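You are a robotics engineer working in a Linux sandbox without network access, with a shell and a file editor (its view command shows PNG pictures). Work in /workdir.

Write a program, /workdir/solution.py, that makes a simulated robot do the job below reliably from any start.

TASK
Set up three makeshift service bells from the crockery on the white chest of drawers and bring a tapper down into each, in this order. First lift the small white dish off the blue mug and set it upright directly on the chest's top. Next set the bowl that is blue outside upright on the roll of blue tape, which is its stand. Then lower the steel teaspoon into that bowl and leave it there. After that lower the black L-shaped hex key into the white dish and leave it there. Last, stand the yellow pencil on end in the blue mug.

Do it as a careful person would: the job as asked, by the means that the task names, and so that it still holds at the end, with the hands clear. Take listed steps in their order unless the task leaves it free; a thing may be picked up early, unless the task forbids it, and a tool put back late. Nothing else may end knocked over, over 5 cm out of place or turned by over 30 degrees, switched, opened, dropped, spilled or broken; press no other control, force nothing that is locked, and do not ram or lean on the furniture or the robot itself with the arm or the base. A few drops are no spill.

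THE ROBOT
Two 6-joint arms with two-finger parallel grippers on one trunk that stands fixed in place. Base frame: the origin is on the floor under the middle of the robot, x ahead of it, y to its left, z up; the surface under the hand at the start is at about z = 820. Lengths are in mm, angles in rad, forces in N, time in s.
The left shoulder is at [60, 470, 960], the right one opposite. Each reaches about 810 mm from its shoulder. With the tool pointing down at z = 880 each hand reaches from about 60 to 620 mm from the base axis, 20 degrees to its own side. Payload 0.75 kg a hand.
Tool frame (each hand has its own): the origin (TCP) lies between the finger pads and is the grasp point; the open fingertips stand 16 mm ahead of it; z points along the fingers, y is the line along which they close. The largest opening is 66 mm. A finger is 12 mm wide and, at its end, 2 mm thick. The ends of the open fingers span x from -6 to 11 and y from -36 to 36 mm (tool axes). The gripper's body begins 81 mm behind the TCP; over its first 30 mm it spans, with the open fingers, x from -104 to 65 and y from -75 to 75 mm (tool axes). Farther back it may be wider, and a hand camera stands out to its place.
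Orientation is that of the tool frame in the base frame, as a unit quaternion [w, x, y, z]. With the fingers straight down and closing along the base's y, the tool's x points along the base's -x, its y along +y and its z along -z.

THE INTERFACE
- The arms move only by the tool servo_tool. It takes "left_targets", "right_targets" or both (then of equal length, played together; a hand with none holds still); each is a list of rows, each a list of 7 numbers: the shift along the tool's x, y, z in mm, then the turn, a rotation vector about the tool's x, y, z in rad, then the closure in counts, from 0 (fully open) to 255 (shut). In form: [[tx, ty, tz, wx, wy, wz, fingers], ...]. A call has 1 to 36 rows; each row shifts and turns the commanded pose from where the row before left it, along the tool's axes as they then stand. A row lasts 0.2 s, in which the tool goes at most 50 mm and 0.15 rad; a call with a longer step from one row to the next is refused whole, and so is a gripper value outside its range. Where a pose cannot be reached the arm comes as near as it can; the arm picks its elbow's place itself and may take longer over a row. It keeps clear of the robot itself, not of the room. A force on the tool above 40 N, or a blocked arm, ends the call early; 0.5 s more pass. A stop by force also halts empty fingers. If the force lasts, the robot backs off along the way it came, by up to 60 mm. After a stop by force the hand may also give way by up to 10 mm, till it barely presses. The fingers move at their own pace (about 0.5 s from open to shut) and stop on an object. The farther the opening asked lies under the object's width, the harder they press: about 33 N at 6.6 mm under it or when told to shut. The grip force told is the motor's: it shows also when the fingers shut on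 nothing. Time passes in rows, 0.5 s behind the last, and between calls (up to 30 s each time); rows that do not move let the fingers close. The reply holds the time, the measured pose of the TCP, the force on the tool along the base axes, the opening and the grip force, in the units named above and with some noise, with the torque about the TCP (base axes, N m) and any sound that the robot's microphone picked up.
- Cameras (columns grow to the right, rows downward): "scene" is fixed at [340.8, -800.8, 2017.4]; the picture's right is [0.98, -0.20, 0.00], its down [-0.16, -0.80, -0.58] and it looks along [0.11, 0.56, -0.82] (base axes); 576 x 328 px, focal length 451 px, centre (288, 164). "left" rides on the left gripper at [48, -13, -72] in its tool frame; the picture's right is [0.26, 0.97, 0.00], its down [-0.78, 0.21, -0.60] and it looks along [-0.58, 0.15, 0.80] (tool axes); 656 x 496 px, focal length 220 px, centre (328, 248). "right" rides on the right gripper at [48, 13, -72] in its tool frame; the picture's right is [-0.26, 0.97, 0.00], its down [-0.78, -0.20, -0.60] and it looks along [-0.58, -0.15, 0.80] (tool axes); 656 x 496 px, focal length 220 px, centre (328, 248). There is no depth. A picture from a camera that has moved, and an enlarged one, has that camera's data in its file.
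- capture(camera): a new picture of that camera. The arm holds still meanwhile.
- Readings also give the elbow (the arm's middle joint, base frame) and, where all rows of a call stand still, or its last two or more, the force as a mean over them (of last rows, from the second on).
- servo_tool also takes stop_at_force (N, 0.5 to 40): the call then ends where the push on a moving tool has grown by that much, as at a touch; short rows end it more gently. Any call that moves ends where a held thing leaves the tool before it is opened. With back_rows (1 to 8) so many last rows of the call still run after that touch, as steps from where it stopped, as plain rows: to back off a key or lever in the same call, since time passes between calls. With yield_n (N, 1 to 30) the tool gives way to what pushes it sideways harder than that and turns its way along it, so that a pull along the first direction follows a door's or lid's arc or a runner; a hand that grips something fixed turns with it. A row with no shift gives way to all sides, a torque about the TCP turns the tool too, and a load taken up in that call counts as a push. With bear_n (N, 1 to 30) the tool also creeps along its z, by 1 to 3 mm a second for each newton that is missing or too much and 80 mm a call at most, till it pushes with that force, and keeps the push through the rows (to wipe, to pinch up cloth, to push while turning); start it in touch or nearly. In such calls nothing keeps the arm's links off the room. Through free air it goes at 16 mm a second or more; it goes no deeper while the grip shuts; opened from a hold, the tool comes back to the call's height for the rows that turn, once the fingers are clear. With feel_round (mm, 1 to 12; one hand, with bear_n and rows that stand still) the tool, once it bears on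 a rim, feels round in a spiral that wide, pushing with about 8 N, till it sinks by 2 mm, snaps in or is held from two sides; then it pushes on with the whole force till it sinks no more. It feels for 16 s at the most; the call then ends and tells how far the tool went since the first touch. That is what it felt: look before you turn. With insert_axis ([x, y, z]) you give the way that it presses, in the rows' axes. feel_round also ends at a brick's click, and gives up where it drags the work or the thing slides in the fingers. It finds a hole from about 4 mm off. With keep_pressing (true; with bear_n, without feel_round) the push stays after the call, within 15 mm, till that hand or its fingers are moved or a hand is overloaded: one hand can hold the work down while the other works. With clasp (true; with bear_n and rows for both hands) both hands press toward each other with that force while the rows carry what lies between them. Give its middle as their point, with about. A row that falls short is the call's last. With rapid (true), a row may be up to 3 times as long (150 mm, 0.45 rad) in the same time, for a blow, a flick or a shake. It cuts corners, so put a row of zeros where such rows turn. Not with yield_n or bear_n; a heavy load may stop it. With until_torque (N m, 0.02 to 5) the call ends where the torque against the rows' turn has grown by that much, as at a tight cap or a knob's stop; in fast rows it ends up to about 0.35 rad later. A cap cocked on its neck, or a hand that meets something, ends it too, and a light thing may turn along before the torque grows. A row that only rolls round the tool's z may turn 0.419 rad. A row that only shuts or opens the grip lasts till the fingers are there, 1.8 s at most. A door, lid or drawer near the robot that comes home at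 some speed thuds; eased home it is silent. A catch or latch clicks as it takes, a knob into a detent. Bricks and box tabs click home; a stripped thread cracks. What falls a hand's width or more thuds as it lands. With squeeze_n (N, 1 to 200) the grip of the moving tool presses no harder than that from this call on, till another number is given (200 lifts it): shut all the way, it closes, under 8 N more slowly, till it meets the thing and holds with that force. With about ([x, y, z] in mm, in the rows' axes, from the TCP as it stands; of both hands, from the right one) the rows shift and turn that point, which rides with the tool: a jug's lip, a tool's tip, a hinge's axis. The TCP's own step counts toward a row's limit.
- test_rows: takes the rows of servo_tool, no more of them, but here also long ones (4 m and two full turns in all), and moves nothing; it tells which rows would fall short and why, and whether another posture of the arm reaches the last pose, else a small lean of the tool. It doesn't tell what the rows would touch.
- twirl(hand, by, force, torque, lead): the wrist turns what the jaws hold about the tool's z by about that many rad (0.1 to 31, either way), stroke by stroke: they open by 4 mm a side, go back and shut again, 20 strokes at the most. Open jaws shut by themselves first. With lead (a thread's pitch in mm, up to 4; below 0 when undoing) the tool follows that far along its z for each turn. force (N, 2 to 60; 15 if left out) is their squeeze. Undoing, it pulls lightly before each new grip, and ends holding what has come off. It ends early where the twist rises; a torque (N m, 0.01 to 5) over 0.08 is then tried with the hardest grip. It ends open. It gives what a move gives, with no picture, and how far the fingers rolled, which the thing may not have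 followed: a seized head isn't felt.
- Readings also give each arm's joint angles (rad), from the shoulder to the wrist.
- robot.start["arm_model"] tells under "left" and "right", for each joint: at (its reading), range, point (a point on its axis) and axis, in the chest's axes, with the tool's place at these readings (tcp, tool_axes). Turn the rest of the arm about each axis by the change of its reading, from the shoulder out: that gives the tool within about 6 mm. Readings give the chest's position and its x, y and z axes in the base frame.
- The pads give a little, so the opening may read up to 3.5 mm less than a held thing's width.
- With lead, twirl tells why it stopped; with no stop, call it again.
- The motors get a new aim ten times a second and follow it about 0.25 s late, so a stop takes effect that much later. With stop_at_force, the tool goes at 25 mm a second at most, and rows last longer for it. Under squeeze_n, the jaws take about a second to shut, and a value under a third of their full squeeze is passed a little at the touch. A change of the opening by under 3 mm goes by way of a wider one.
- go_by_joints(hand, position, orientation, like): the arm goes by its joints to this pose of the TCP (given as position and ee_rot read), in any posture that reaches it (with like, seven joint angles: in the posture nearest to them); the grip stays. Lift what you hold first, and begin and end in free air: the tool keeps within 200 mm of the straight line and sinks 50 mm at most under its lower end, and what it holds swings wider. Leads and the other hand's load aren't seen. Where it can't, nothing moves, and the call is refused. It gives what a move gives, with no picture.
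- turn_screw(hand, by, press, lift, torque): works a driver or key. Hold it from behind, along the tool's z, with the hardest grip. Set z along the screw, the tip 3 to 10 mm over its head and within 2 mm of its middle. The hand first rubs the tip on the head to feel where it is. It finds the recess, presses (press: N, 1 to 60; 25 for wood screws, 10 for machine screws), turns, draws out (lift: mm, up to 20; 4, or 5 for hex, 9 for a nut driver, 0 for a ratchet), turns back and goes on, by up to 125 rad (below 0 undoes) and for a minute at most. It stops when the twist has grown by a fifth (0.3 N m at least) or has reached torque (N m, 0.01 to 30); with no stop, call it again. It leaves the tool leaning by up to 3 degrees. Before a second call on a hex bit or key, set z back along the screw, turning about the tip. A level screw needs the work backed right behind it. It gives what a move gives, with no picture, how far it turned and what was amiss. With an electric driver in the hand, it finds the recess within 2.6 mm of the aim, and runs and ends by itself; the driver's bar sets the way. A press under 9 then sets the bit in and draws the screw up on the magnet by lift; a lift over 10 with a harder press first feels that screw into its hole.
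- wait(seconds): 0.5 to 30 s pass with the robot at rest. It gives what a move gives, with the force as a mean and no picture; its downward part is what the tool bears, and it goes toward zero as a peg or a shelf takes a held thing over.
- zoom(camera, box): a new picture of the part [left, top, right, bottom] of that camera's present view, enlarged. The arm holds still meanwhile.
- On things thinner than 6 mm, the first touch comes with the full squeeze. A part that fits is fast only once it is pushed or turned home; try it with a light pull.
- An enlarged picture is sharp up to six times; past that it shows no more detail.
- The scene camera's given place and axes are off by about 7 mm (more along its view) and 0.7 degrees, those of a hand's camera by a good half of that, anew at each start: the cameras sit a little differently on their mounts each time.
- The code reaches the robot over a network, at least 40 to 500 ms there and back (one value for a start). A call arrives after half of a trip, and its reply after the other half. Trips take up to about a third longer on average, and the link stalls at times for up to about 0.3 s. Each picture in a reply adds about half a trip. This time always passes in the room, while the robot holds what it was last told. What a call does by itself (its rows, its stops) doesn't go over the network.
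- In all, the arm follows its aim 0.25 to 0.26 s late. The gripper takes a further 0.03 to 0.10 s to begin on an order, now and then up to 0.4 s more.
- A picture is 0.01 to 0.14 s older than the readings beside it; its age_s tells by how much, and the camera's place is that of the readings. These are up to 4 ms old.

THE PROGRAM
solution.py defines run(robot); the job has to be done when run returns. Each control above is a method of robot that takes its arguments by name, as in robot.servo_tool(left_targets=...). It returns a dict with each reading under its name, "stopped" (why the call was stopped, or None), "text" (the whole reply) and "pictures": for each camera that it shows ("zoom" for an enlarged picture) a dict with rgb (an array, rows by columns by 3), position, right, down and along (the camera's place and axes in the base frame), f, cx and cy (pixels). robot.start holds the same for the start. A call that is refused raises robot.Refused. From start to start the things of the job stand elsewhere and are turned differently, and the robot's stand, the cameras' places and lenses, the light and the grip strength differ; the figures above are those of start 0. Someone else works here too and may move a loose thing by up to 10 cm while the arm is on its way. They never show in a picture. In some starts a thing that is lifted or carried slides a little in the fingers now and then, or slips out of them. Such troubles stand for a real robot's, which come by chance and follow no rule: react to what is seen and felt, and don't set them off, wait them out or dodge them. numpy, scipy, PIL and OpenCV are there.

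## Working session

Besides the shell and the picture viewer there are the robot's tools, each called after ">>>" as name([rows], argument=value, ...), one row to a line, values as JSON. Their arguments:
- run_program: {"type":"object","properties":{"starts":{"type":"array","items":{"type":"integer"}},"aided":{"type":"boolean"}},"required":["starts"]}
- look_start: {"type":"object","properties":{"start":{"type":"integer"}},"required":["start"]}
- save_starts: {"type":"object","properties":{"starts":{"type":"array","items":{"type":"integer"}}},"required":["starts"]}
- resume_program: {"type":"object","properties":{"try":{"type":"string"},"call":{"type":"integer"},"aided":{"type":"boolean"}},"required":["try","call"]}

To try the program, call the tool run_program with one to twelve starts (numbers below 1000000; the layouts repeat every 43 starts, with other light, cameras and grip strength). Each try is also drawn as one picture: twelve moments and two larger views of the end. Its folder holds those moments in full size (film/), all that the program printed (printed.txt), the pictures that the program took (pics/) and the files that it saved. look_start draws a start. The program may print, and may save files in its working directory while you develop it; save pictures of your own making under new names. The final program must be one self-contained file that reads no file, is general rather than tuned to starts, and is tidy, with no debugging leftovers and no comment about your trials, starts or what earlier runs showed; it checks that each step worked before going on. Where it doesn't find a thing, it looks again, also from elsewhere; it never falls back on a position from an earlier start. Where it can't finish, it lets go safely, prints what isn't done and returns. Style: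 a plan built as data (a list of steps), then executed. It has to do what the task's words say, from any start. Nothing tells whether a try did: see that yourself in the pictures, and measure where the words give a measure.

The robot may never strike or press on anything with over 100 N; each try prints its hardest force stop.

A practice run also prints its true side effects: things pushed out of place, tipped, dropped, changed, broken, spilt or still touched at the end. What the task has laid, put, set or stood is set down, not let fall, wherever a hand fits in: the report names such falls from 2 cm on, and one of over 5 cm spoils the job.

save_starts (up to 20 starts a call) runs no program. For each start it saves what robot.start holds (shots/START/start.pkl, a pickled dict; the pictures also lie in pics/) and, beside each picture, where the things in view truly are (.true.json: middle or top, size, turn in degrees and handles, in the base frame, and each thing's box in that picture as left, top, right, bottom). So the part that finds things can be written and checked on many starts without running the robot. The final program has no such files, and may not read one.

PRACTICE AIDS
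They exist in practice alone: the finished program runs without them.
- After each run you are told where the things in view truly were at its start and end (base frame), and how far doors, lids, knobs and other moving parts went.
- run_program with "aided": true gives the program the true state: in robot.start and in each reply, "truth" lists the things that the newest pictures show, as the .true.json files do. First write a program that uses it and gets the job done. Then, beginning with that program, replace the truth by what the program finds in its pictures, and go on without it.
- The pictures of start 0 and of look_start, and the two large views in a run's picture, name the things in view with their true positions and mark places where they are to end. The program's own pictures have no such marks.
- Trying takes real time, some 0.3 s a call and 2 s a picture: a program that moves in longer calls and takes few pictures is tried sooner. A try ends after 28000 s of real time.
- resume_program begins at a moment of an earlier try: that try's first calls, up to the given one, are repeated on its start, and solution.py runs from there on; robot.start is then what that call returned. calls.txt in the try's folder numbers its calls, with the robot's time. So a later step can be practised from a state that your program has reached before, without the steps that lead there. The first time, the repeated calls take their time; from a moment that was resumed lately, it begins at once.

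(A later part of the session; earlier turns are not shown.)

View /workdir/out/s151b.png

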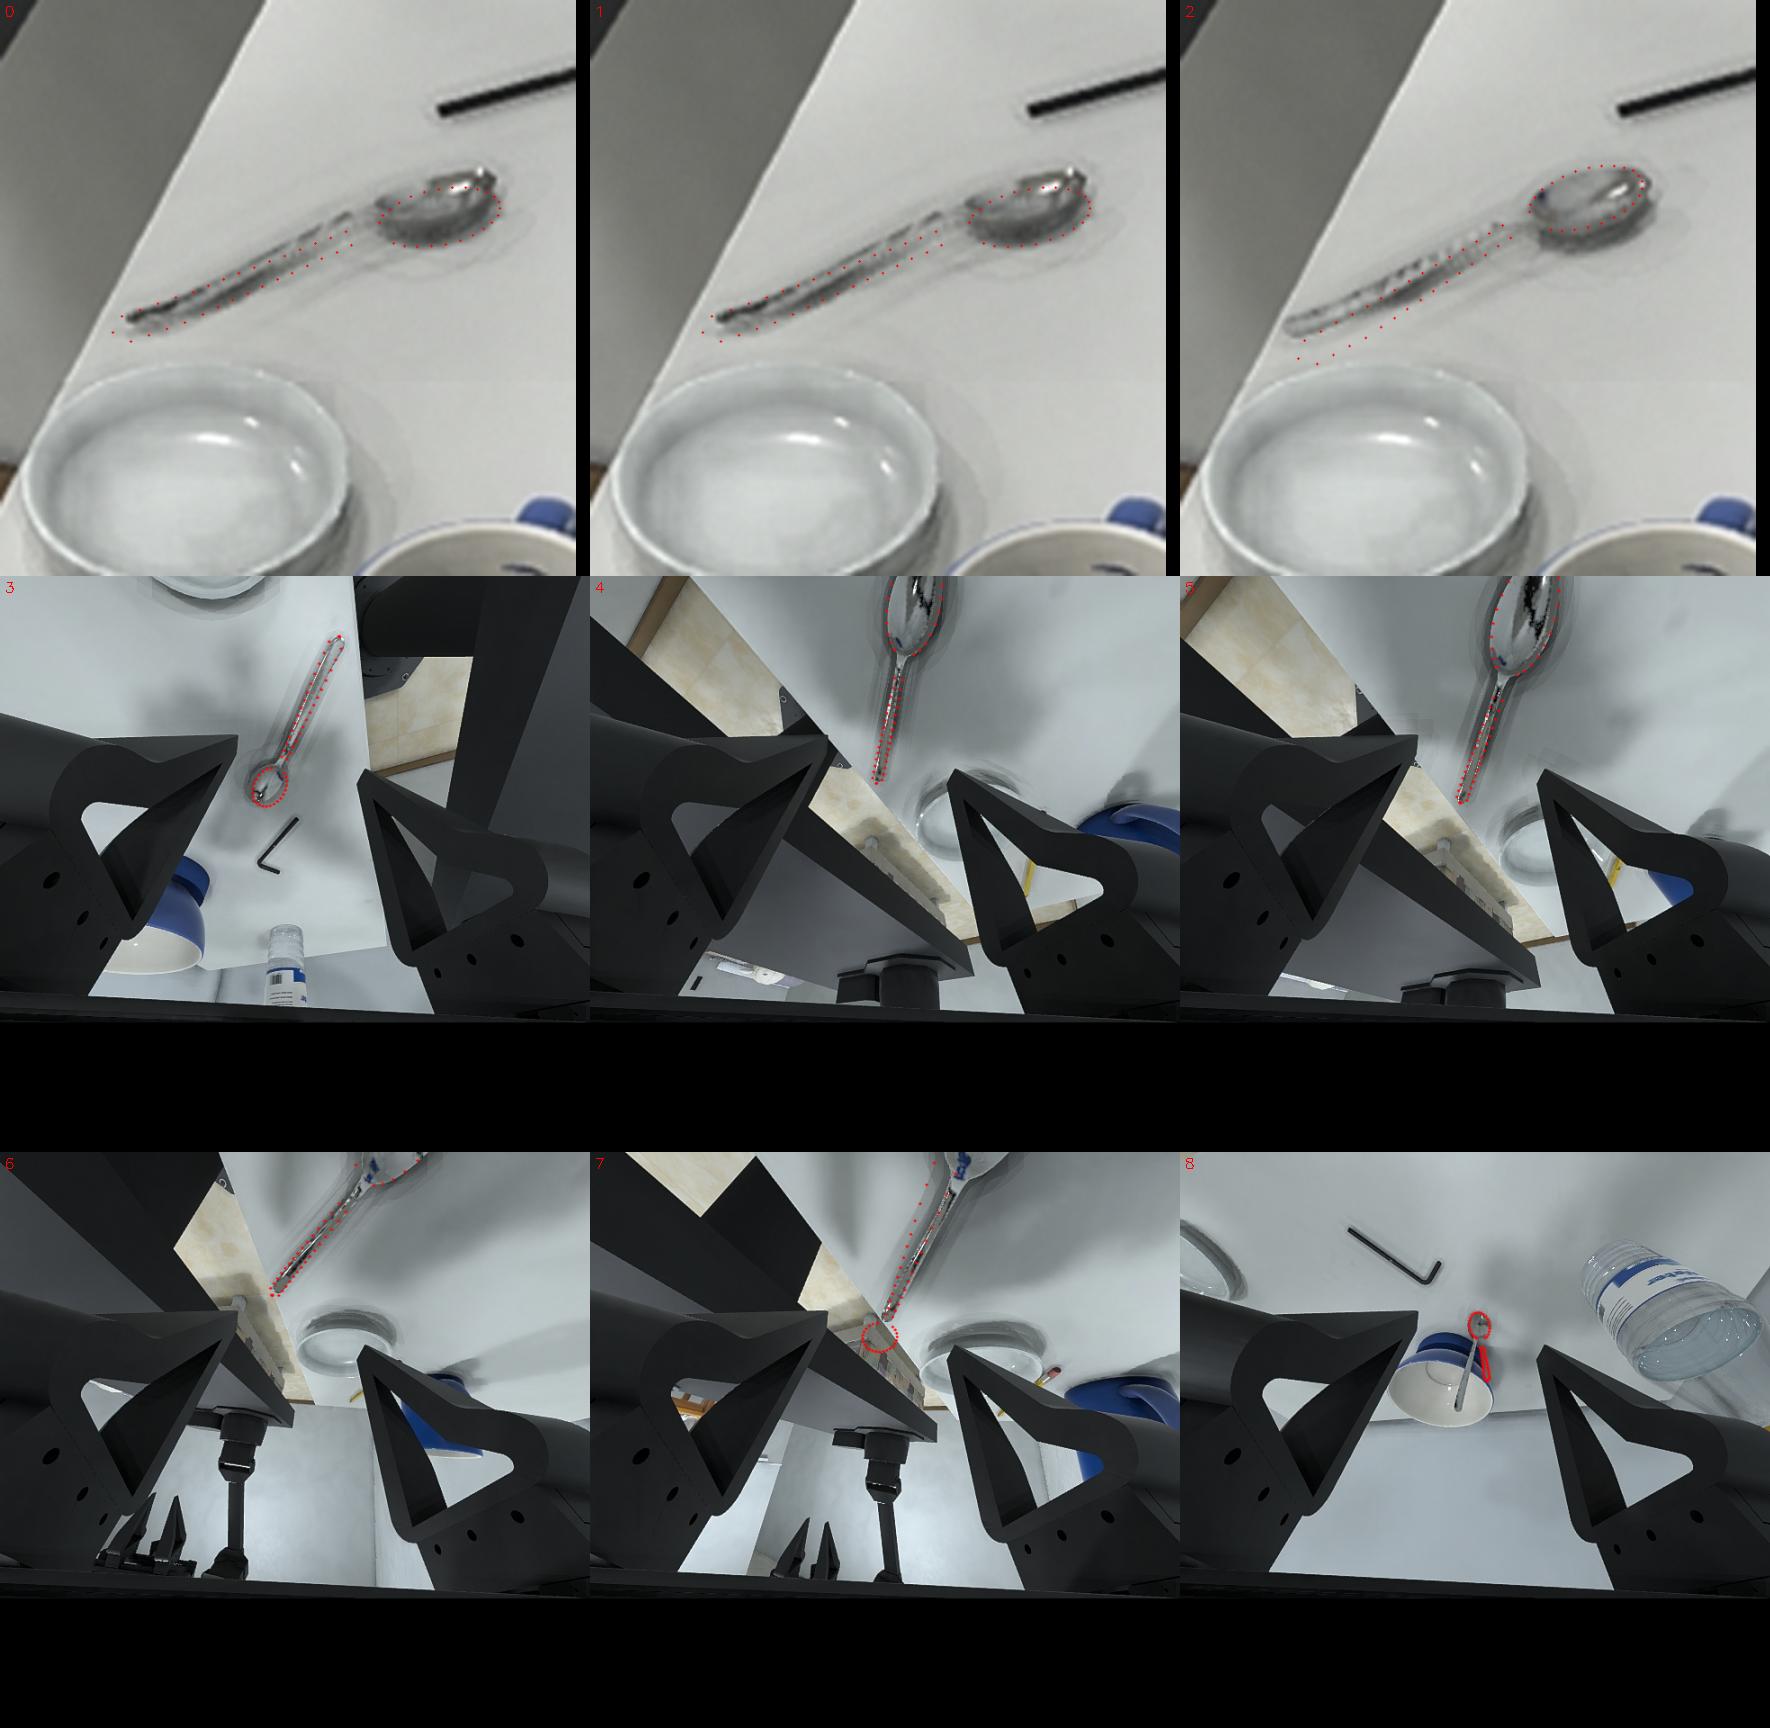

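```bash
cd /workdir; ls /tmp/bash_jobs.1000/cf58080aa5b0; cat /tmp/bash_jobs.1000/cf58080aa5b0/rc 2>/dev/null; ps aux | grep spoon_e2e | head -5; echo; wc -l out/e2e_new.txt out/e2e_old.txt; tail -25 out/e2e_new.txt; echo ----; tail -25 out/e2e_old.txt
```

```text
pid
stderr
stdout
waiter
agent    11774  0.0  0.0   4320  2628 ?        S    09:12   0:00 grep spoon_e2e

  6 out/e2e_new.txt
  0 out/e2e_old.txt
  6 total
scene 87 unseen 1 reversed 1 off 5 along p50/90 [1.5 6.9] across [4.7 6.9] q p5/50 [49.8 68.5]
    [('scene_027_start29', [378.4, 323.3, 37.1, 0.5]), ('scene_028_start29', [378.4, 323.2, 37.2, 0.5]), ('scene_029_start58', [-545.1, 123.8, 5.7, 0.5]), ('scene_032_start29', [378.2, 323.1, 36.9, 0.5]), ('scene_034_start101', [-544.1, 85.1, 19.8, 0.6]), ('scene_034_start103', [-3.3, -9.9, 9.8, 0.4]), ('scene_035_start109', [91.5, 472.8, -97.5, 0.5])]
scene beyond 87 unseen 0 reversed 1 off 5 along p50/90 [1.9 8.1] across [4.7 6.7] q p5/50 [53.4 70.6]
close 80 unseen 0 reversed 0 off 0 along p50/90 [1.6 5.1] across [0.6 3.9] q p5/50 [54.8 69.3]
    []
close reversed 80 unseen 0 reversed 5 off 3 along p50/90 [ 2.9 10. ] across [0.6 3.4] q p5/50 [56.1 69.4]
----
```

```bash
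cd /workdir; cat dev/spoon_e2e.py; cat dev/build.py; wc -l parts/*
```

```text
"""End to end on the cached views: scene search from scratch; close view with the map right and reversed."""
import sys,os
if len(sys.argv)>1:
    import load as L; _l=L.load; L.load=lambda p=None:_l(f'/workdir/bak/{sys.argv[1]}/p*.py')
from spoon_data import *
def err(P,x):
    if x.pose is None: return (999,999,999,0)
    D=S.inverse(P)@x.pose; return D[0,3],D[1,3],np.degrees(np.arctan2(D[1,0],D[0,0])),x.quality
def one(f):
    v,t=get(f); P=t.things.pop(S.SPOON); out={}
    if 'scene' in f:
        out['scene']=err(P,S.seen_anywhere(v,t,S.SPOON,S.Sighting(None)))
        v.cover(S.place(P,[(x,y,z) for x in(-140,-73) for y in(-40,40) for z in(0,6)]))
        out['scene beyond']=err(P,S.seen_anywhere(v,t,S.SPOON,S.Sighting(None)))
    else:
        r=np.random.default_rng(len(f)+sum(map(ord,f))); N=S.shift(*r.normal(0,3,2),0)@S.turn('z',r.normal(0,.03))
        out['close']=err(P,S.seen_again(v,t.changed(S.SPOON,P@N),S.SPOON))
        v.cover(S.place(P,[(x,y,z) for x in(-140,-73) for y in(-40,40) for z in(0,6)]))
        out['close reversed']=err(P,S.seen_again(v,t.changed(S.SPOON,P@S.shift(-45,0,0)@S.turn('z',np.pi)@N),S.SPOON))
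    return os.path.basename(f)[:-4],out
fs=sorted(glob.glob('/workdir/out/sp/*.pkl')); fs=[f for i,f in enumerate(fs) if 'scene' in f or i%2==0]
R=dict(Pool(2).imap(one,fs))
for k in('scene','scene beyond','close','close reversed'):
    a=np.array([r[k] for r in R.values() if k in r]); n=[n for n,r in R.items() if k in r]; ok=a[:,3]>.45
    rev=ok&(abs(a[:,2])>90); off=ok&~rev&((abs(a[:,0])>15)|(abs(a[:,1])>8))
    print(k,len(a),'unseen',(~ok).sum(),'reversed',rev.sum(),'off',off.sum(),'along p50/90',np.percentile(abs(a[ok&~rev,0]),[50,90]),'across',np.percentile(abs(a[ok&~rev,1]),[50,90]),'q p5/50',np.percentile(a[:,3]*100,[5,50]))
    if k in('scene','close'): print('   ',[(n[i],a[i].round(1).tolist()) for i in np.flatnonzero(rev|off|~ok)])
"""Joins the parts into the self-contained program, without the development notes."""
import glob,re,ast,sys
src='\n\n\n'.join(open(f).read().strip('\n') for f in sorted(glob.glob('/workdir/parts/p*.py')))+'\n'
src=''.join(l for l in src.splitlines(True) if not re.match(r'\s*note\(',l))
src=re.sub(r'\n{4,}','\n\n\n',src)
assert 'note(' not in src; ast.parse(src)
open(sys.argv[1] if len(sys.argv)>1 else '/workdir/solution.py','w').write(src)
print(src.count('\n'),'lines; long:',[i+1 for i,l in enumerate(src.splitlines()) if len(l)>120])
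  115 parts/p1_geometry.py
  288 parts/p2_shapes.py
  269 parts/p3_vision.py
  364 parts/p4_arm.py
   98 parts/p5_map.py
  265 parts/p6_plan.py
   27 parts/p7_steps.py
  216 parts/p8_survey.py
  309 parts/p9_job.py
 1951 total
```

```bash
cd /workdir; cat parts/p1_geometry.py parts/p2_shapes.py
```

```text
"""Sets up three service bells: dish, bowl and mug, each with its tapper.

The scene camera maps the chest's top. Each step of PLAN is then planned on that map, steered by the
camera of the working hand, and checked in a new survey before the next one begins.
Lengths are in mm and angles in rad; poses are 4 x 4 matrices in the base frame.
"""
from collections import Counter
from contextlib import suppress
from dataclasses import dataclass, replace
from itertools import islice, product

import cv2
import numpy as np
from scipy.spatial.transform import Rotation

# ---------------------------------------------------------------- geometry

UP = np.array([0.0, 0.0, 1.0])
DEG = np.pi / 180


def unit(v):
    v = np.asarray(v, float)
    return v / np.maximum(np.linalg.norm(v, axis=-1, keepdims=True), 1e-9)


def shift(x, y=None, z=None):
    """The pose that shifts by a vector, or by three numbers (arrays of them give arrays of poses)."""
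    v = np.asarray(x, float) if y is None else np.stack(np.broadcast_arrays(x, y, z), -1)
    pose = np.tile(np.eye(4), v.shape[:-1] + (1, 1))
    pose[..., :3, 3] = v
    return pose


def turn(axis, angle):
    """The pose that turns about the axis 'x', 'y' or 'z'."""
    i, j = {"x": (1, 2), "y": (2, 0), "z": (0, 1)}[axis]
    pose = np.tile(np.eye(4), np.shape(angle) + (1, 1))
    pose[..., i, i] = pose[..., j, j] = np.cos(angle)
    pose[..., j, i] = np.sin(angle)
    pose[..., i, j] = -np.sin(angle)
    return pose


def inverse(pose):
    return np.linalg.inv(pose)


def place(pose, points):
    """Points given in the frame of a pose (or of several), in the frame that the pose is given in."""
    return np.asarray(points, float) @ np.swapaxes(pose[..., :3, :3], -1, -2) + pose[..., None, :3, 3]


def nudged(pose, change):
    """The pose shifted by change[:3] and turned about its own origin by the rotation vector change[3:]."""
    new = pose.copy()
    new[:3, 3] += change[:3]
    new[:3, :3] = Rotation.from_rotvec(change[3:]).as_matrix() @ pose[:3, :3]
    return new


def difference(new, old):
    """The change for which nudged(old, change) is new."""
    return np.r_[new[:3, 3] - old[:3, 3], Rotation.from_matrix(new[:3, :3] @ old[:3, :3].T).as_rotvec()]


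def lever(arm):
    """Converts a small change about a pivot into the change about the point at `arm` from it."""
    matrix = np.eye(6)
    matrix[:3, 3:] = np.cross(arm, np.eye(3))
    return matrix


def spread(*sigmas):
    return np.diag(np.square(sigmas))


def apart(a, b):
    """The level distance between two poses."""
    return np.linalg.norm(a[..., :2, 3] - b[..., :2, 3], axis=-1)


def lean(pose):
    return np.arccos(np.clip(pose[..., 2, 2], -1, 1))


def unspun(pose, like):
    """The pose, turned about its own z till it is nearest to the other."""
    rest = inverse(pose) @ like
    return pose @ turn("z", np.arctan2(rest[1, 0] - rest[0, 1], rest[0, 0] + rest[1, 1]))


def to_polyline(points, corners):
    """The distances of points from a line through the corners."""
    least = np.inf
    for a, b in zip(corners[:-1], corners[1:]):
        off = points - a
        off = off - np.clip(off @ (b - a) / ((b - a) @ (b - a)), 0, 1)[..., None] * (b - a)
        least = np.minimum(least, np.einsum("...i,...i", off, off))
    return np.sqrt(least)


def along_polyline(corners, step):
    """Points about a step apart on a line through the corners, whose further columns are blended too."""
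    corners = np.asarray(corners, float)
    run = np.r_[0, np.cumsum(np.linalg.norm(np.diff(corners[:, :3], axis=0), axis=1))]
    at = np.linspace(0, run[-1], int(np.ceil(run[-1] / step)) + 1)
    return np.column_stack([np.interp(at, run, column) for column in corners.T])


def around(radius, height, count):
    angle = np.arange(count) * 2 * np.pi / count
    return np.column_stack([radius * np.cos(angle), radius * np.sin(angle), np.full(count, float(height))])


# ---------------------------------------------------------------- the things
#
# A thing's frame has its origin on the surface that it rests on, under its middle, with z up.
# Its outline, seen from an eye, is a table with a row for each point of it: the point, the outward
# normal of the plane of sight, the channel that shows the edge and the sign of its step outward
# (0 for either). Its probes are points that must show a certain colour. Of a thing that is handled,
# `opening` is the gap with which the fingers come, `thickness` the range of the gap in a sound grip,
# and `leverage` the most (see Arm.leverage) at which an arm can lift it.

TOP = 820.0                             # height of the chest's top
HALF_TOP = np.array([225.0, 450.0])     # half its depth and width
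LIGHT, BLUE = 0, 1


def edge_rows(points, normals, channel, sign):
    return np.column_stack([points, normals, np.full((len(points), 2), (channel, sign))])


def curve_edge(eye, points, tangents, outward, channel, sign):
    normals = unit(np.cross(tangents, eye - points))
    return edge_rows(points, normals * np.sign((normals * outward).sum(1))[:, None], channel, sign)


def line_edge(eye, a, b, outward, channel, sign, count):
    points = a + (b - a) * np.linspace(0.06, 0.94, count)[:, None]
    return curve_edge(eye, points, b - a, outward, channel, sign)


def ring_edge(eye, radius, height, channel, sign, count, side=0):
    """A level circle, or only its near (side 1) or far (side -1) part."""
    points = around(radius, height, count)
    outward = unit(points * [1, 1, 0])
    normals = unit(np.cross(np.cross(UP, outward), eye - points)) * np.sign(eye[2] - height)
    return edge_rows(points, normals, channel, sign)[side * ((eye - points) * outward).sum(1) >= 0]


def flank_edge(eye, profile, channel, sign, count):
    """Both flanks of a body of revolution whose profile is given as (radius, height), from below."""
    radii, heights = np.transpose(profile)
    height = np.linspace(heights[0], heights[-1], count + 2)[1:-1]
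    radius = np.interp(height, heights, radii)
    slope = (np.interp(height + 3, heights, radii) - np.interp(height - 3, heights, radii)) / 6
    cosine = (radius + slope * (eye[2] - height)) / max(np.hypot(*eye[:2]), 1.0)
    rows = []
    for way in (1, -1):
        angle = np.arctan2(eye[1], eye[0]) + way * np.arccos(np.clip(cosine, -1, 1))
        points = np.column_stack([radius * np.cos(angle), radius * np.sin(angle), height])
        normals = unit(np.column_stack([np.cos(angle), np.sin(angle), -slope]))
        rows.append(edge_rows(points, normals, channel, sign)[abs(cosine) < 0.95])
    return np.vstack(rows)


def rod_edge(eye, a, b, channel, sign, count):
    """Both sides of a round rod between two ends, each given as (x, y, z, radius)."""
    a, b = np.array(a, float), np.array(b, float)
    axis = a + (b - a) * np.linspace(0.04, 0.96, count)[:, None]
    normals = unit(np.cross((b - a)[:3], eye - axis[:, :3]))
    return np.vstack([edge_rows(axis[:, :3] + way * axis[:, 3:] * normals, way * normals, channel, sign)
                      for way in (1, -1)])


def end_edge(eye, end, outward, channel, sign):
    """The end of a rod; it counts four times, as nothing else tells the place along the rod."""
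    points = np.tile(np.array(end, float), (4, 1))
    return curve_edge(eye, points, np.cross(outward, eye - points), outward, channel, sign)


def near_side(eye, radius, height):
    points = around(radius, height, 24)
    return points[unit(points * [1, 1, 0]) @ unit(eye * [1, 1, 0]) > 0.45]


class Round:
    """A body of revolution: its section is a line of (radius, height) with a half thickness.

    Its grips pinch the wall: the fingertips' radius and height, and the tool's outward and sideways lean in degrees.
    """
    lies = faces = shift(0, 0, [0])
    least_share, leverage, berth = 0.5, np.inf, 0

    def __init__(self):
        self.section = np.array(self.section, float)
        self.radius, self.height = self.section.max(0) + self.half
        rings = along_polyline(np.column_stack([self.section, np.zeros(len(self.section))]), 14)[:, :2]
        points = np.vstack([around(r, z, max(1, int(r / 2.2))) for r, z in rings])
        self.balls = np.column_stack([points, np.full(len(points), self.half)])
        self.hull = np.vstack([around(r + self.half, z + way * self.half, 24)
                               for r, z in self.section for way in (-1, 1)])

    def distance(self, points):
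        flat = np.stack([np.hypot(points[..., 0], points[..., 1]), points[..., 2]], -1)
        return to_polyline(flat, self.section) - self.half


class Slim:
    """A long thing: its spine is a line of (x, y, z, radius). It is gripped at its holds, with any of the tilts."""
    lies, faces = turn("z", np.arange(120) * 3 * DEG), shift(0, 0, [0])
    rolls = (0,)    # about its length, in degrees, when one end is off the ground
    least_share, leverage = 0.6, np.inf
    berth = 7       # extra room that everything else leaves it, as a fingertip's touch can flick it away
    tilts, opening, thickness = (-45, -30, -15, 0, 15, 30, 45), 30, (3, 11)

    def __init__(self):
        self.spine = np.array(self.spine, float)
        self.balls = along_polyline(self.spine, 7)
        self.radius = np.hypot(*self.spine[:, :2].T).max() + 3
        self.height = self.spine[:, 2].max() + 3
        self.hull = np.vstack([self.balls[:, :3] + way * self.balls[:, 3:] for way in (*np.eye(3), *-np.eye(3))])

    def distance(self, points):
        return np.min([to_polyline(points, pair[:, :3]) - pair[:, 3].mean()
                       for pair in np.stack([self.spine[:-1], self.spine[1:]], 1)], 0)


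class Dish(Round):
    name = "dish"
    section, half = [(0, 2), (36, 2), (43, 7), (46, 13), (48, 21)], 2.0
    grips = [(45.0, 9.8, 17, tilt) for tilt in (-45, -30, -15, 0, 15, 30, 45)]
    opening, thickness = 30, (1, 9)

    def outline(self, eye):
        return np.vstack([ring_edge(eye, 49.5, 22, LIGHT, -1, 72, side=1),
                          ring_edge(eye, 49.5, 22, LIGHT, 0, 72, side=-1)])

    def probes(self, eye):
        return [("pale", np.vstack([around(40, 22, 10), around(20, 22, 5)]))]


class Bowl(Round):
    name = "bowl"
    section, half = [(0, 7), (30, 7), (31, 2), (31, 7), (45, 14), (57, 24), (65, 36), (70, 50), (73, 66)], 2.0
    grips = [(66.4, 40, 18, 0), (66.8, 41, 17, -15), (67.5, 43, 16, -30), (68, 44, 15, -38), (68.2, 45, 15, -45)]
    opening, thickness, leverage = 36, (6.5, 16), 1200.0

    def outline(self, eye):
        return ring_edge(eye, 73.3, 67.5, LIGHT, -1, 90)

    def probes(self, eye):
        return [("pale", np.vstack([around(64, 67, 12), around(30, 67, 6)]))]


class Tape(Round):
    name = "tape"
    section, half = [(42, 4), (51, 4), (51, 21), (42, 21), (42, 4)], 4.0
    least_share = 0.25

    def outline(self, eye):
        return np.vstack([ring_edge(eye, 55, 25, BLUE, -1, 48, side=-1), ring_edge(eye, 41, 25, BLUE, 1, 40),
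                          ring_edge(eye, 55, 0.3, BLUE, -1, 48, side=1),
                          flank_edge(eye, [(55, 0), (55, 25)], BLUE, -1, 3)])

    def probes(self, eye):
        return [("blue", np.vstack([around(48, 25, 16), near_side(eye, 55, 10)])), ("not blue", around(28, 25, 8)),
                ("not blue", near_side(eye, 66, 0))]


class Mug(Round):
    name = "mug"
    section, half = [(0, 3), (36.5, 3), (36.5, 92.5)], 2.5
    handle = np.array([(40, 0, 80), (58, 0, 81), (70, 0, 68), (71, 0, 48), (60, 0, 32), (40, 0, 26)], float)

    def __init__(self):
        super().__init__()
        self.radius = 78

    def distance(self, points):
        return np.minimum(super().distance(points), to_polyline(points, self.handle) - 8)

    def outline(self, eye):
        return np.vstack([ring_edge(eye, 37, 1.5, BLUE, -1, 40, side=1), ring_edge(eye, 37.5, 94, BLUE, 1, 40),
                          flank_edge(eye, [(37.5, 3), (39.3, 92)], BLUE, -1, 12)])

    def probes(self, eye):
        return [("bluish", np.vstack([near_side(eye, 37.5, height) for height in (12, 30, 50)]))]


class Bottle(Round):
    name = "bottle"
    section, half = [(0, 16), (16, 16), (16, 140), (0, 200)], 16.0
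    least_share = 1.0

    def outline(self, eye):
        return np.vstack([ring_edge(eye, 15.5, 216, BLUE, 1, 24, side=-1),
                          ring_edge(eye, 15.5, 203, BLUE, 1, 24, side=1)])

    def probes(self, eye):
        return [("yellow", around(9, 215, 8)), ("not yellow", around(32, 212, 12))]


class Spoon(Slim):
    name = "spoon"
    spine = [(-66, 0, 2.5, 3), (-48, 0, 3, 3), (0, 0, 10, 2.5), (24, 0, 11, 2.5), (40, 0, 8, 8), (60, 0, 8, 8)]
    holds, thickness = (-40, -30, -18, -6), (1, 11)     # the fingers may roll it onto its edge

    def outline(self, eye):
        angle = np.linspace(-2.7, 2.7, 24)
        head = np.column_stack([49.5 + 22 * np.cos(angle), 14.2 * np.sin(angle), np.full(24, 9.0)])
        tangents = np.column_stack([-22 * np.sin(angle), 14.2 * np.cos(angle), np.zeros(24)])
        return np.vstack([curve_edge(eye, head, tangents, head - [48, 0, 9], LIGHT, 0),
                          rod_edge(eye, (-66, 0, 2, 4.4), (-45, 0, 3, 4.4), LIGHT, 0, 4),
                          rod_edge(eye, (-42, 0, 3.3, 4.2), (18, 0, 12, 2.4), LIGHT, 0, 11),
                          end_edge(eye, (-70, 0, 2), -np.eye(3)[0], LIGHT, 0)])

    def probes(self, eye):
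        axis = along_polyline(self.spine[:4, :3], 9)
        beside = np.vstack([axis[:-1] + [0, 17, 0], axis[:-1] - [0, 17, 0], [(-82, 0, 0)],
                            around(30, 6, 8)[[0, 1, 2, 6, 7]] * [1.3, 1, 1] + [49, 0, 0]])
        head = np.vstack([around(5, 8, 5), around(10.5, 9, 12)]) * [1.6, 1, 1] + [49, 0, 0]
        return [("steel", head), ("steel", axis), ("not steel", beside)]


class Key(Slim):
    """The short leg is at the +x end and points along +y; with the other face up, the frame's z points down."""
    name = "hex key"
    spine = [(-45, 0, 2.5, 2.7), (38, 0, 2.5, 2.7), (45, 7, 2.5, 2.7), (45, 31, 2.5, 2.7)]
    faces = shift(0, [0, 31], [0, 5]) @ turn("x", [0, np.pi])
    lies = np.vstack([Slim.lies @ face for face in faces])
    rolls = (0, -30, -65, -115, -150, 180)
    holds, opening = (-20, -8, 6), 26

    def outline(self, eye):
        return np.vstack([rod_edge(eye, (-47, 0, 2.5, 2.7), (37, 0, 2.5, 2.7), LIGHT, 1, 16),
                          rod_edge(eye, (45, 8, 2.5, 2.7), (45, 33, 2.5, 2.7), LIGHT, 1, 7),
                          end_edge(eye, (-47.5, 0, 2.5), -np.eye(3)[0], LIGHT, 1),
                          end_edge(eye, (45, 33.5, 2.5), np.eye(3)[1], LIGHT, 1)])

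    def probes(self, eye):
        long_leg, short_leg = along_polyline(self.spine[:2, :3], 7), along_polyline(self.spine[2:, :3], 5)
        beside = np.vstack([long_leg[:-1] + [0, 10, 0], long_leg - [0, 10, 0], short_leg + [10, 0, 0]])
        beyond = along_polyline([(-59, 0, 2.5), (-53, 0, 2.5)], 3)
        return [("black", long_leg), ("black", short_leg), ("not black", beside), ("not black", beyond)]


class Pencil(Slim):
    """The point is at the +x end."""
    name = "pencil"
    spine = [(-83, 0, 3.7, 3.8), (74, 0, 3.7, 3.8), (87, 0, 3.7, 1)]
    holds, tilts = (-40, -28, 28, 40), (-45, -35, -25, -12, 0, 12, 25, 35, 45)

    def outline(self, eye):
        return np.vstack([rod_edge(eye, (-63, 0, 3.7, 3.7), (74, 0, 3.7, 3.7), BLUE, 1, 24),
                          rod_edge(eye, (76, 0, 3.7, 3.3), (85, 0, 3.7, 1.7), BLUE, 1, 2),
                          end_edge(eye, (-63.5, 0, 3.7), -np.eye(3)[0], BLUE, 1),
                          end_edge(eye, (-86.5, 0, 3.7), -np.eye(3)[0], BLUE, 1),
                          end_edge(eye, (86.5, 0, 3.7), np.eye(3)[0], BLUE, 1)])

    def probes(self, eye):
        axis = along_polyline([(-59, 0, 3.7), (75, 0, 3.7)], 8)
        return [("yellow", axis), ("not yellow", np.vstack([axis[::2] + [0, 12, 0], axis[::2] - [0, 12, 0]])),
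                ("pink", along_polyline([(-84, 0, 3.7), (-80, 0, 3.7)], 2)), ("yellow", axis[[0, 0, -1, -1]])]


class Chest:
    """The slab of the chest's top; the frame's origin is the middle of its upper face."""
    name = "chest"

    def outline(self, eye):
        corners = np.array([(-1, -1, 0), (1, -1, 0), (1, 1, 0), (-1, 1, 0)]) * [*HALF_TOP, 0]
        rows = []
        for a, b in zip(corners, np.roll(corners, -1, 0)):
            count, facing = int(np.linalg.norm(b - a) / 18), unit(eye - a) @ unit(a + b) > 0.1
            rows.append(line_edge(eye, a, b, a + b, LIGHT, 0, count))
            if facing:
                rows.append(line_edge(eye, a - 20 * UP, b - 20 * UP, -UP, LIGHT, -1, count // 2))
        return np.vstack(rows)

    def probes(self, eye):
        inside = np.array([(x, y, 0) for x in (-0.9, 0, 0.9) for y in np.linspace(-0.95, 0.95, 9)])
        return [("pale", inside * [*HALF_TOP, 0])]


class Edges:
    """Outlines given in the base frame, taken together as one shape at a pose that has no turn."""

    def __init__(self, rows, pose):
        self.rows = rows - np.r_[pose[:3, 3], np.zeros(5)]

    def outline(self, eye):
        return self.rows.copy()

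    def probes(self, eye):
        return []


DISH, BOWL, TAPE, MUG, BOTTLE = Dish(), Bowl(), Tape(), Mug(), Bottle()
SPOON, KEY, PENCIL, CHEST = Spoon(), Key(), Pencil(), Chest()
```

```bash
cd /workdir; cat parts/p3_vision.py parts/p5_map.py
```

```text
# ---------------------------------------------------------------- seeing

def ramp(value, low, high):
    return np.clip((value - low) / (high - low), 0, 1)


def sample(image, pixels, outside=0.0):
    """The image at an array of pixel positions."""
    flat = pixels.reshape(-1, 2).astype(np.float32)
    padded = np.zeros((len(flat) // 1024 + 1, 1024, 2), np.float32)
    padded.reshape(-1, 2)[:len(flat)] = flat
    values = cv2.remap(image, padded, None, cv2.INTER_LINEAR, borderValue=outside)
    return values.reshape(-1)[:len(flat)].reshape(pixels.shape[:-1])


def camera_pose(picture):
    pose = shift(picture["position"])
    axes = np.column_stack([picture["right"], picture["down"], picture["along"]])
    pose[:3, :3] = Rotation.from_matrix(axes).as_matrix()
    return pose


class View:
    """A picture with its camera. `open` is 0 where the picture tells nothing, as behind the fingers."""

    def __init__(self, picture, pose, top):
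        self.rgb = picture["rgb"]
        self.pose, self.f = pose, picture["f"]
        self.centre = np.array([picture["cx"], picture["cy"]]) - 0.5
        self.open = np.zeros(self.rgb.shape[:2], np.float32)
        self.open[2:-2, 2:-2] = 1
        image = cv2.GaussianBlur(self.rgb.astype(np.float32), (0, 0), 0.8)
        self.glare = (image.min(-1) > 248).astype(np.float32)
        image /= self.white(top)
        self.red = image[..., 0] - image[..., 1] - abs(image[..., 1] - image[..., 2]) / 2
        self.channels = (image @ np.float32([0.4, 0.45, 0.15]), image[..., 2] - image[..., 0])
        self.colours = {}

    @property
    def eye(self):
        return self.pose[:3, 3]

    def project(self, points):
        local = (points - self.eye) @ self.pose[:3, :3]
        pixels = self.centre + self.f * local[..., :2] / np.maximum(local[..., 2:], 1.0)
        return np.where(local[..., 2:] > 5, np.clip(pixels, -20000, 20000), -20000)

    def white(self, top):
        """The colour of the chest's top in this light."""
        grid = np.array(list(product(np.linspace(-1, 1, 30), np.linspace(-1, 1, 60), [0])))
        pixels = self.project(place(top, grid * [*HALF_TOP, 0]))
        column, row = pixels[sample(self.open, pixels) > 0.5].astype(int).T
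        colours = (self.rgb[row, column] if len(row) > 50 else self.rgb[::8, ::8]).reshape(-1, 3).astype(np.float32)
        brightness = colours.sum(1)
        return np.maximum(np.median(colours[brightness >= 0.75 * np.percentile(brightness, 85)], 0), 20)

    def colour(self, name):
        """How well each pixel fits the name, from 0 to 1."""
        if name not in self.colours:
            light, blue = self.channels
            if name == "blue":
                fit = ramp(blue / (light + 0.15), 0.2, 0.4)
            elif name == "bluish":
                fit = ramp(blue / (light + 0.15), 0.08, 0.22)
            elif name == "yellow":
                fit = ramp(-blue / (light + 0.15), 0.3, 0.5)
            elif name == "pink":
                fit = ramp(self.red / (light + 0.15), 0.04, 0.14)
            elif name == "black":
                fit = ramp(-light, -0.62, -0.42) * ramp(-abs(blue), -0.16, -0.1)
            elif name == "pale":
                fit = ramp(light, 0.45, 0.6) * ramp(-abs(blue), -0.28, -0.18)
            else:
                size = min(int(46 * self.f / max(self.eye[2] - TOP, 60)) | 1, 151)
                ground = cv2.medianBlur(np.clip(light * 150, 1, 255).astype(np.uint8), size) / np.float32(150)
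                contrast = cv2.GaussianBlur(abs(light / ground - 1), (0, 0), 1)
                fit = ramp(contrast, 0.04, 0.13) * ramp(-abs(blue), -0.2, -0.12) * ramp(light, 0.15, 0.3)
            self.colours[name] = fit.astype(np.float32)
        return self.colours[name]

    def cover(self, points, margin=0, mask=None):
        """Blanks the convex outline of the points in the mask, or else in `open`."""
        mask = self.open if mask is None else mask
        ahead = points[(points - self.eye) @ self.pose[:3, 2] > 6]
        if len(ahead) > 2:
            hull = cv2.convexHull(np.rint(self.project(ahead)).astype(np.int32))
            cv2.fillConvexPoly(mask, hull, 0)
            if margin:
                cv2.polylines(mask, [hull], True, 0, 2 * margin)

    def within(self, points):
        """A mask that is open inside the convex outline of the points alone."""
        outside = np.ones_like(self.open)
        self.cover(points, 0, outside)
        return 1 - outside

    def edges(self, shape, pose, mask):
        """The open part of a shape's outline: its rows in the base frame, its pixels and their normals."""
        rows = shape.outline(place(inverse(pose), self.eye)[0])
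        rows[:, :3], rows[:, 3:6] = place(pose, rows[:, :3]), rows[:, 3:6] @ pose[:3, :3].T
        pixels = self.project(rows[:, :3])
        seen = sample(mask, pixels) > 0.9
        return rows[seen], pixels[seen], unit(rows[seen, 3:6] @ self.pose[:3, :2]), seen.sum() / max(len(seen), 1)

    def steps(self, rows, pixels, normals, reach, mask):
        """For each point of an outline, the strength of its kind of edge at each pixel across it."""
        across = pixels[:, None] + np.arange(-reach - 1, reach + 2)[:, None] * normals[:, None]
        aside = normals[:, None, ::-1] * [1, -1]
        light, blue = (sum(sample(channel, across + k * aside) for k in (-1, 0, 1)) / 3 for channel in self.channels)
        profile = np.where(rows[:, 6:7] == LIGHT, light, blue)
        step = (profile[:, 2:] - profile[:, :-2]) / 2
        step = np.where(rows[:, 7:8] == 0, abs(step), step * rows[:, 7:8])
        clear = sample(mask, across) > 0.9
        return np.maximum(step, 0) * (clear[:, 2:] & clear[:, :-2])

    def colour_score(self, shape, pose, offsets, mask):
        """How well the probes fit at the pose, shifted by each offset: that of the worst kind of probe."""
        scores = []
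        for name, points in shape.probes(place(inverse(pose), self.eye)[0]):
            pixels = self.project(place(pose, points) + offsets[:, None])
            seen = sample(mask, pixels)
            fits = sample(self.colour(name.split()[-1]), pixels)
            fits = 1 - fits if name.startswith("not ") else fits
            scores.append(((fits * seen).sum(1) + 0.6) / (seen.sum(1) + 1))
        return np.min(scores, 0)


@dataclass
class Sighting:
    """A pose at which a view shows a shape, and how well."""
    pose: np.ndarray
    support: float = 0.0        # share of the open outline that lies on edges
    share: float = 0.0          # share of the outline that is open
    colour: float = 0.0
    doubt: np.ndarray = None    # covariance of the pose
    weight: float = 1.0         # how much its support counts against that of other sightings of the thing

    @property
    def quality(self):
        return self.support * min(1.0, self.colour / 0.75) * min(1.0, self.share / 0.25)

    @property
    def merit(self):
        return self.quality * self.weight


def fit(view, shape, pose, doubt, reach, mask=None, seed=0):
    """Moves the shape, as far as the covariance `doubt` lets it, till its outline lies on the picture's edges.

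    Within a wide reach (in pixels) poses are drawn at random; a narrow one is settled by least squares.
    """
    mask = view.open if mask is None else mask
    random, prior, expected = np.random.default_rng(seed), np.linalg.inv(doubt), pose
    for reach in [r for r in (reach, reach * 2 // 3, reach // 3) if r > 4] + [4, 3, 2, 2]:
        rows, pixels, normals, share = view.edges(shape, pose, mask)
        if len(rows) < 8:
            return Sighting(expected, doubt=doubt)
        steps = view.steps(rows, pixels, normals, reach, mask)
        local = (rows[:, :3] - view.eye) @ view.pose[:3, :3]
        pull = np.column_stack([normals, -(normals * local[:, :2]).sum(1) / local[:, 2]])
        pull = view.f / local[:, 2:] * pull @ view.pose[:3, :3].T
        jacobian = np.column_stack([pull, np.cross(rows[:, :3] - pose[:3, 3], pull)])
        off, each, change = difference(pose, expected), np.arange(len(rows)), np.zeros(6)
        if reach > 4:
            scatter = np.linalg.inv(jacobian.T @ jacobian / len(rows) / (reach / 2.5) ** 2 + prior)
            scatter = np.linalg.cholesky(scatter + 1e-12 * np.eye(6))
            strength = np.pad(steps / (steps + 0.03), ((0, 0), (1, 1)))
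            for scale in (1, 0.6, 0.35, 0.2, 0.1):
                blurred = cv2.GaussianBlur(strength, (0, 1), max(0.6, reach * scale / 8))
                draws = np.vstack([change, change + scale * random.standard_normal((1500, 6)) @ scatter.T])
                at = np.clip(np.rint(draws @ jacobian.T).astype(int) + reach + 1, 0, 2 * reach + 2)
                strain = ((draws + off) @ prior * (draws + off)).sum(1)
                change = draws[np.argmax(blurred[each, at].sum(1) - 0.15 * strain)]
        else:
            peak = np.clip(steps.argmax(1), 1, 2 * reach - 1)
            before, here, after = (steps[each, peak + k] for k in (-1, 0, 1))
            found = (here > 0.007) & (here >= before) & (here >= after)
            miss = peak - reach + np.clip((before - after) / np.minimum(2 * (before - 2 * here + after), -1e-6), -1, 1)
            for _ in range(5):
                left = miss - jacobian @ change
                weights = found / (1 + (left / 0.8) ** 2)
                firmness = jacobian.T @ (jacobian * weights[:, None]) + prior
                change = np.linalg.solve(firmness, jacobian.T @ (weights * miss) - prior @ off)
        pose = nudged(pose, change)
    telling = 1 - ~found * sample(view.glare, pixels) / 2   # in glare, a missing edge means less
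    support = (found * ramp(-abs(left), -2.0, -1.0) * ramp(here, 0.004, 0.012)).sum() / telling.sum()
    colour = view.colour_score(shape, pose, np.zeros((1, 3)), mask)[0] if shape.probes(view.eye) else 1.0
    # The spoon's edges may be as faint as its shadow's, so its sightings are ranked by how much strong edge they have.
    weight = share * np.mean(here / (here + 0.08)) / max(support, 0.1) if shape is SPOON else 1.0
    return Sighting(pose, support, share, colour, np.linalg.inv(firmness), weight)


def best_of(sightings):
    return max(sightings, key=lambda sighting: sighting.merit, default=Sighting(None))


def best_fit(view, shape, pose, doubt, reach, mask=None):
    return best_of(fit(view, shape, pose, doubt, reach, mask, seed) for seed in range(3))


def likely_poses(view, shape, bases, offsets, mask, count):
    """The best few of all base poses, each shifted by every offset, by their probes and outlines."""
    middle, found = offsets.mean(0), []
    offsets = offsets - middle
    for base in bases:
        base = shift(middle) @ base
        colour = view.colour_score(shape, base, offsets, mask)
        hopeful, colour = offsets[colour > 0.45], colour[colour > 0.45]
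        rows = shape.outline(place(inverse(base), view.eye)[0])[::2]
        points, normals = place(base, rows[:, :3]), rows[:, 3:6] @ base[:3, :3].T
        for start in range(0, len(hopeful), 4000):
            at = points + hopeful[start:start + 4000, None]
            span = np.maximum(np.linalg.norm(at - view.eye, axis=-1, keepdims=True) * 1.3 / view.f, 1.5)
            outer, inner = view.project(at + span * normals), view.project(at - span * normals)
            step = np.zeros(at.shape[:2])
            for number, channel in enumerate(view.channels):
                k = rows[:, 6] == number
                step[:, k] = sample(channel, outer[:, k]) - sample(channel, inner[:, k])
            step = np.maximum(np.where(rows[:, 7] == 0, abs(step), step * rows[:, 7]), 0)
            seen = sample(mask, outer) * sample(mask, inner)
            edge = (step / (step + 0.05) * seen).sum(1) / np.maximum(seen.sum(1), 0.55 * len(rows))
            score = edge * colour[start:start + 4000]
            found += [(score[i], shift(hopeful[start + i]) @ base) for i in np.argsort(-score)[:40]]
    best = []
    for _, pose in sorted(found, key=lambda entry: -entry[0]):
        if all(apart(pose, other) > 8 or np.abs(pose - other)[:3, :3].max() > 0.25 for other in best):
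            best.append(pose)
            if len(best) == count:
                break
    return best


def level_grid(middle, half, step):
    x, y = np.meshgrid(*(np.arange(-h, h + step / 2, step) for h in half))
    return np.column_stack([x.ravel(), y.ravel(), np.zeros(x.size)]) + [middle[0], middle[1], 0]


def search(view, shape, bases, offsets, doubt, mask=None, count=4):
    """The best sighting of the shape at any of the base poses, shifted by any of the offsets."""
    mask = view.open if mask is None else mask
    if isinstance(shape, Slim):
        name, points = shape.probes(view.eye)[0]
        middles = place(bases, points).mean(1)
        pixels = view.project(offsets + middles.mean(0) * UP)
        offsets = offsets[sample(cv2.dilate(view.colour(name) * mask, np.ones((3, 3))), pixels) > 0.5]
        bases = shift(-middles * [1, 1, 0]) @ bases
    poses = likely_poses(view, shape, bases, offsets, mask, count) if len(offsets) else []
    return best_of(fit(view, shape, pose, doubt, 6, mask) for pose in poses)


def joined(wide, tiles):
    """One large picture from a camera's whole view and enlarged parts of it."""
    f = max(tile["f"] for tile in tiles)
    centre = np.array([wide["cx"], wide["cy"]]) * f / wide["f"]
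    size = (2 * centre).astype(int)
    canvas = np.zeros((size[1], size[0], 3), np.uint8)
    for picture in [wide] + tiles:
        scale = f / picture["f"]
        origin = centre - 0.5 - scale * (np.array([picture["cx"], picture["cy"]]) - 0.5)
        warp = np.column_stack([scale * np.eye(2), origin])
        part = cv2.warpAffine(picture["rgb"], warp, size, flags=cv2.INTER_CUBIC, borderMode=cv2.BORDER_REPLICATE)
        inside = cv2.warpAffine(np.ones(picture["rgb"].shape[:2], np.uint8), warp, size, flags=cv2.INTER_NEAREST) > 0
        if picture is not wide:
            gain = canvas[inside].mean(0) / part[inside].mean(0)
            part = np.clip(part * gain.astype(np.float32), 0, 255).astype(np.uint8)
        canvas[inside | (picture is wide)] = part[inside | (picture is wide)]
    return {"rgb": canvas, "f": f, "cx": centre[0], "cy": centre[1]}


# ---------------------------------------------------------------- the map

class Table:
    """The chest's top and the pose of each thing on it."""

    def __init__(self, top, things=(), failed=()):
        self.top, self.things = top, dict(things)
        self.failed = list(failed)  # tool poses of grasps and strokes that came to nothing

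    def changed(self, shape, pose):
        return Table(self.top, {**self.things, shape: pose}, self.failed)

    def failures(self, poses):
        """How often each tool pose, or one much like it, has come to nothing."""
        return sum((apart(poses, failed) < 30) & (abs(poses - failed)[:, :3, :3].max((1, 2)) < 0.35)
                   for failed in self.failed)

    def margin(self, points):
        """How far points lie inside the edge of the top."""
        return (HALF_TOP - abs(place(inverse(self.top), points)[..., :2])).min(-1)

    def clearance(self, balls, without=(), floor=True):
        """The least gap, up to 40 mm, that each set of balls leaves to the things, the top and the walls."""
        centres, radii = balls[..., :3], balls[..., 3]
        gaps = np.minimum((self.top[:2, 3] + HALF_TOP + 10 - centres[..., :2]).min(-1) - radii, 40.0)
        if floor:
            gaps = np.minimum(gaps, centres[..., 2] - TOP - radii)
        for shape, pose in self.things.items():
            if shape not in without:
                local = place(inverse(pose), centres)
                near = (np.hypot(local[..., 0], local[..., 1]) - radii < shape.radius + 40) & \
                       (local[..., 2] - radii < shape.height + 40)
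                gaps[near] = np.minimum(gaps[near], shape.distance(local[near]) - radii[near] - shape.berth)
        return gaps.min(-1)

    def depth(self, shape, pose, other):
        """How deep the shape's core at this pose would lie in another thing; below 0, how far off it."""
        if other not in self.things:
            return -np.inf
        return -other.distance(place(inverse(self.things[other]) @ pose, shape.balls[:, :3])).min()

    def hemmed(self, shape):
        """Whether the shape lies on the top and can't be lifted without grazing another thing."""
        balls = place_balls(shift(0, 0, [20, 45, 70]) @ self.things[shape], shape.balls)
        return self.rests_on(shape, CHEST) and self.clearance(balls, (shape,)).min() < 2

    def rests_on(self, shape, support):
        """Whether the shape lies on or in the support; crockery has to be upright for that."""
        pose = self.things.get(shape)
        if pose is None or isinstance(shape, Round) and lean(pose) > 5 * DEG:
            return False
        if support is CHEST:
            return pose[2, 3] < TOP + 8
        at = self.things.get(support)
        if at is None or pose[2, 3] < at[2, 3] + 0.4 * support.height:
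            return False
        if shape is KEY:    # the middles of both legs have to be inside
            return apart(pose @ shift([0, 45], [0, 19], 0), at).max() < DISH.radius + 2
        return apart(pose, at) < (12 if shape is BOWL else 60)

    def sunk(self, shape):
        """How far the shape reaches down into a vessel that it rests in."""
        foot = place(self.things[shape], shape.hull)[:, 2].min()
        return max([self.things[vessel][2, 3] + vessel.height - foot
                    for vessel in (DISH, BOWL, MUG) if vessel is not shape and self.rests_on(shape, vessel)], default=0)

    def bare(self, view, shape, under=None):
        """Where the view shows no round thing but the shape and the one under it; for a slim shape, on the top."""
        mask = view.open.copy()
        for other, pose in self.things.items():
            if other not in (shape, under) and isinstance(other, Round):
                view.cover(place(pose, other.hull), 3, mask)
        if isinstance(shape, Slim):
            mask *= view.within(place(self.top, level_grid((0, 0), HALF_TOP - 3, 6)))
        return mask

    def mask(self, view, shape, pose):
        """Where the view is open and no other thing stands before the shape."""
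        if not isinstance(shape, Round) and pose[2, 3] < TOP + 10:
            return self.bare(view, shape)
        mask, eye = view.open.copy(), shift(view.eye)
        for other, at in self.things.items():
            if other is not shape and isinstance(other, Round):
                hull, stacked = place(at, other.hull), apart(at, pose) < other.radius
                if at[2, 3] > pose[2, 3] if stacked else apart(at, eye) < apart(pose, eye):
                    view.cover(hull, 3, mask)
                elif stacked and isinstance(shape, Slim):
                    wall = hull[(hull - at[:3, 3]) @ ((view.eye - at[:3, 3]) * [1, 1, 0]) > 0]
                    mouth = place(at, around(other.section[-1, 0] - 2 * other.half, other.height, 24))
                    mask *= np.maximum(1 - view.within(wall), view.within(mouth))
        return mask

    def landmarks(self, view):
        return np.vstack([view.edges(shape, pose, self.mask(view, shape, pose))[0]
                          for shape, pose in {CHEST: self.top, **self.things}.items()
                          if shape is CHEST or doubt_about(pose) is LYING])
```

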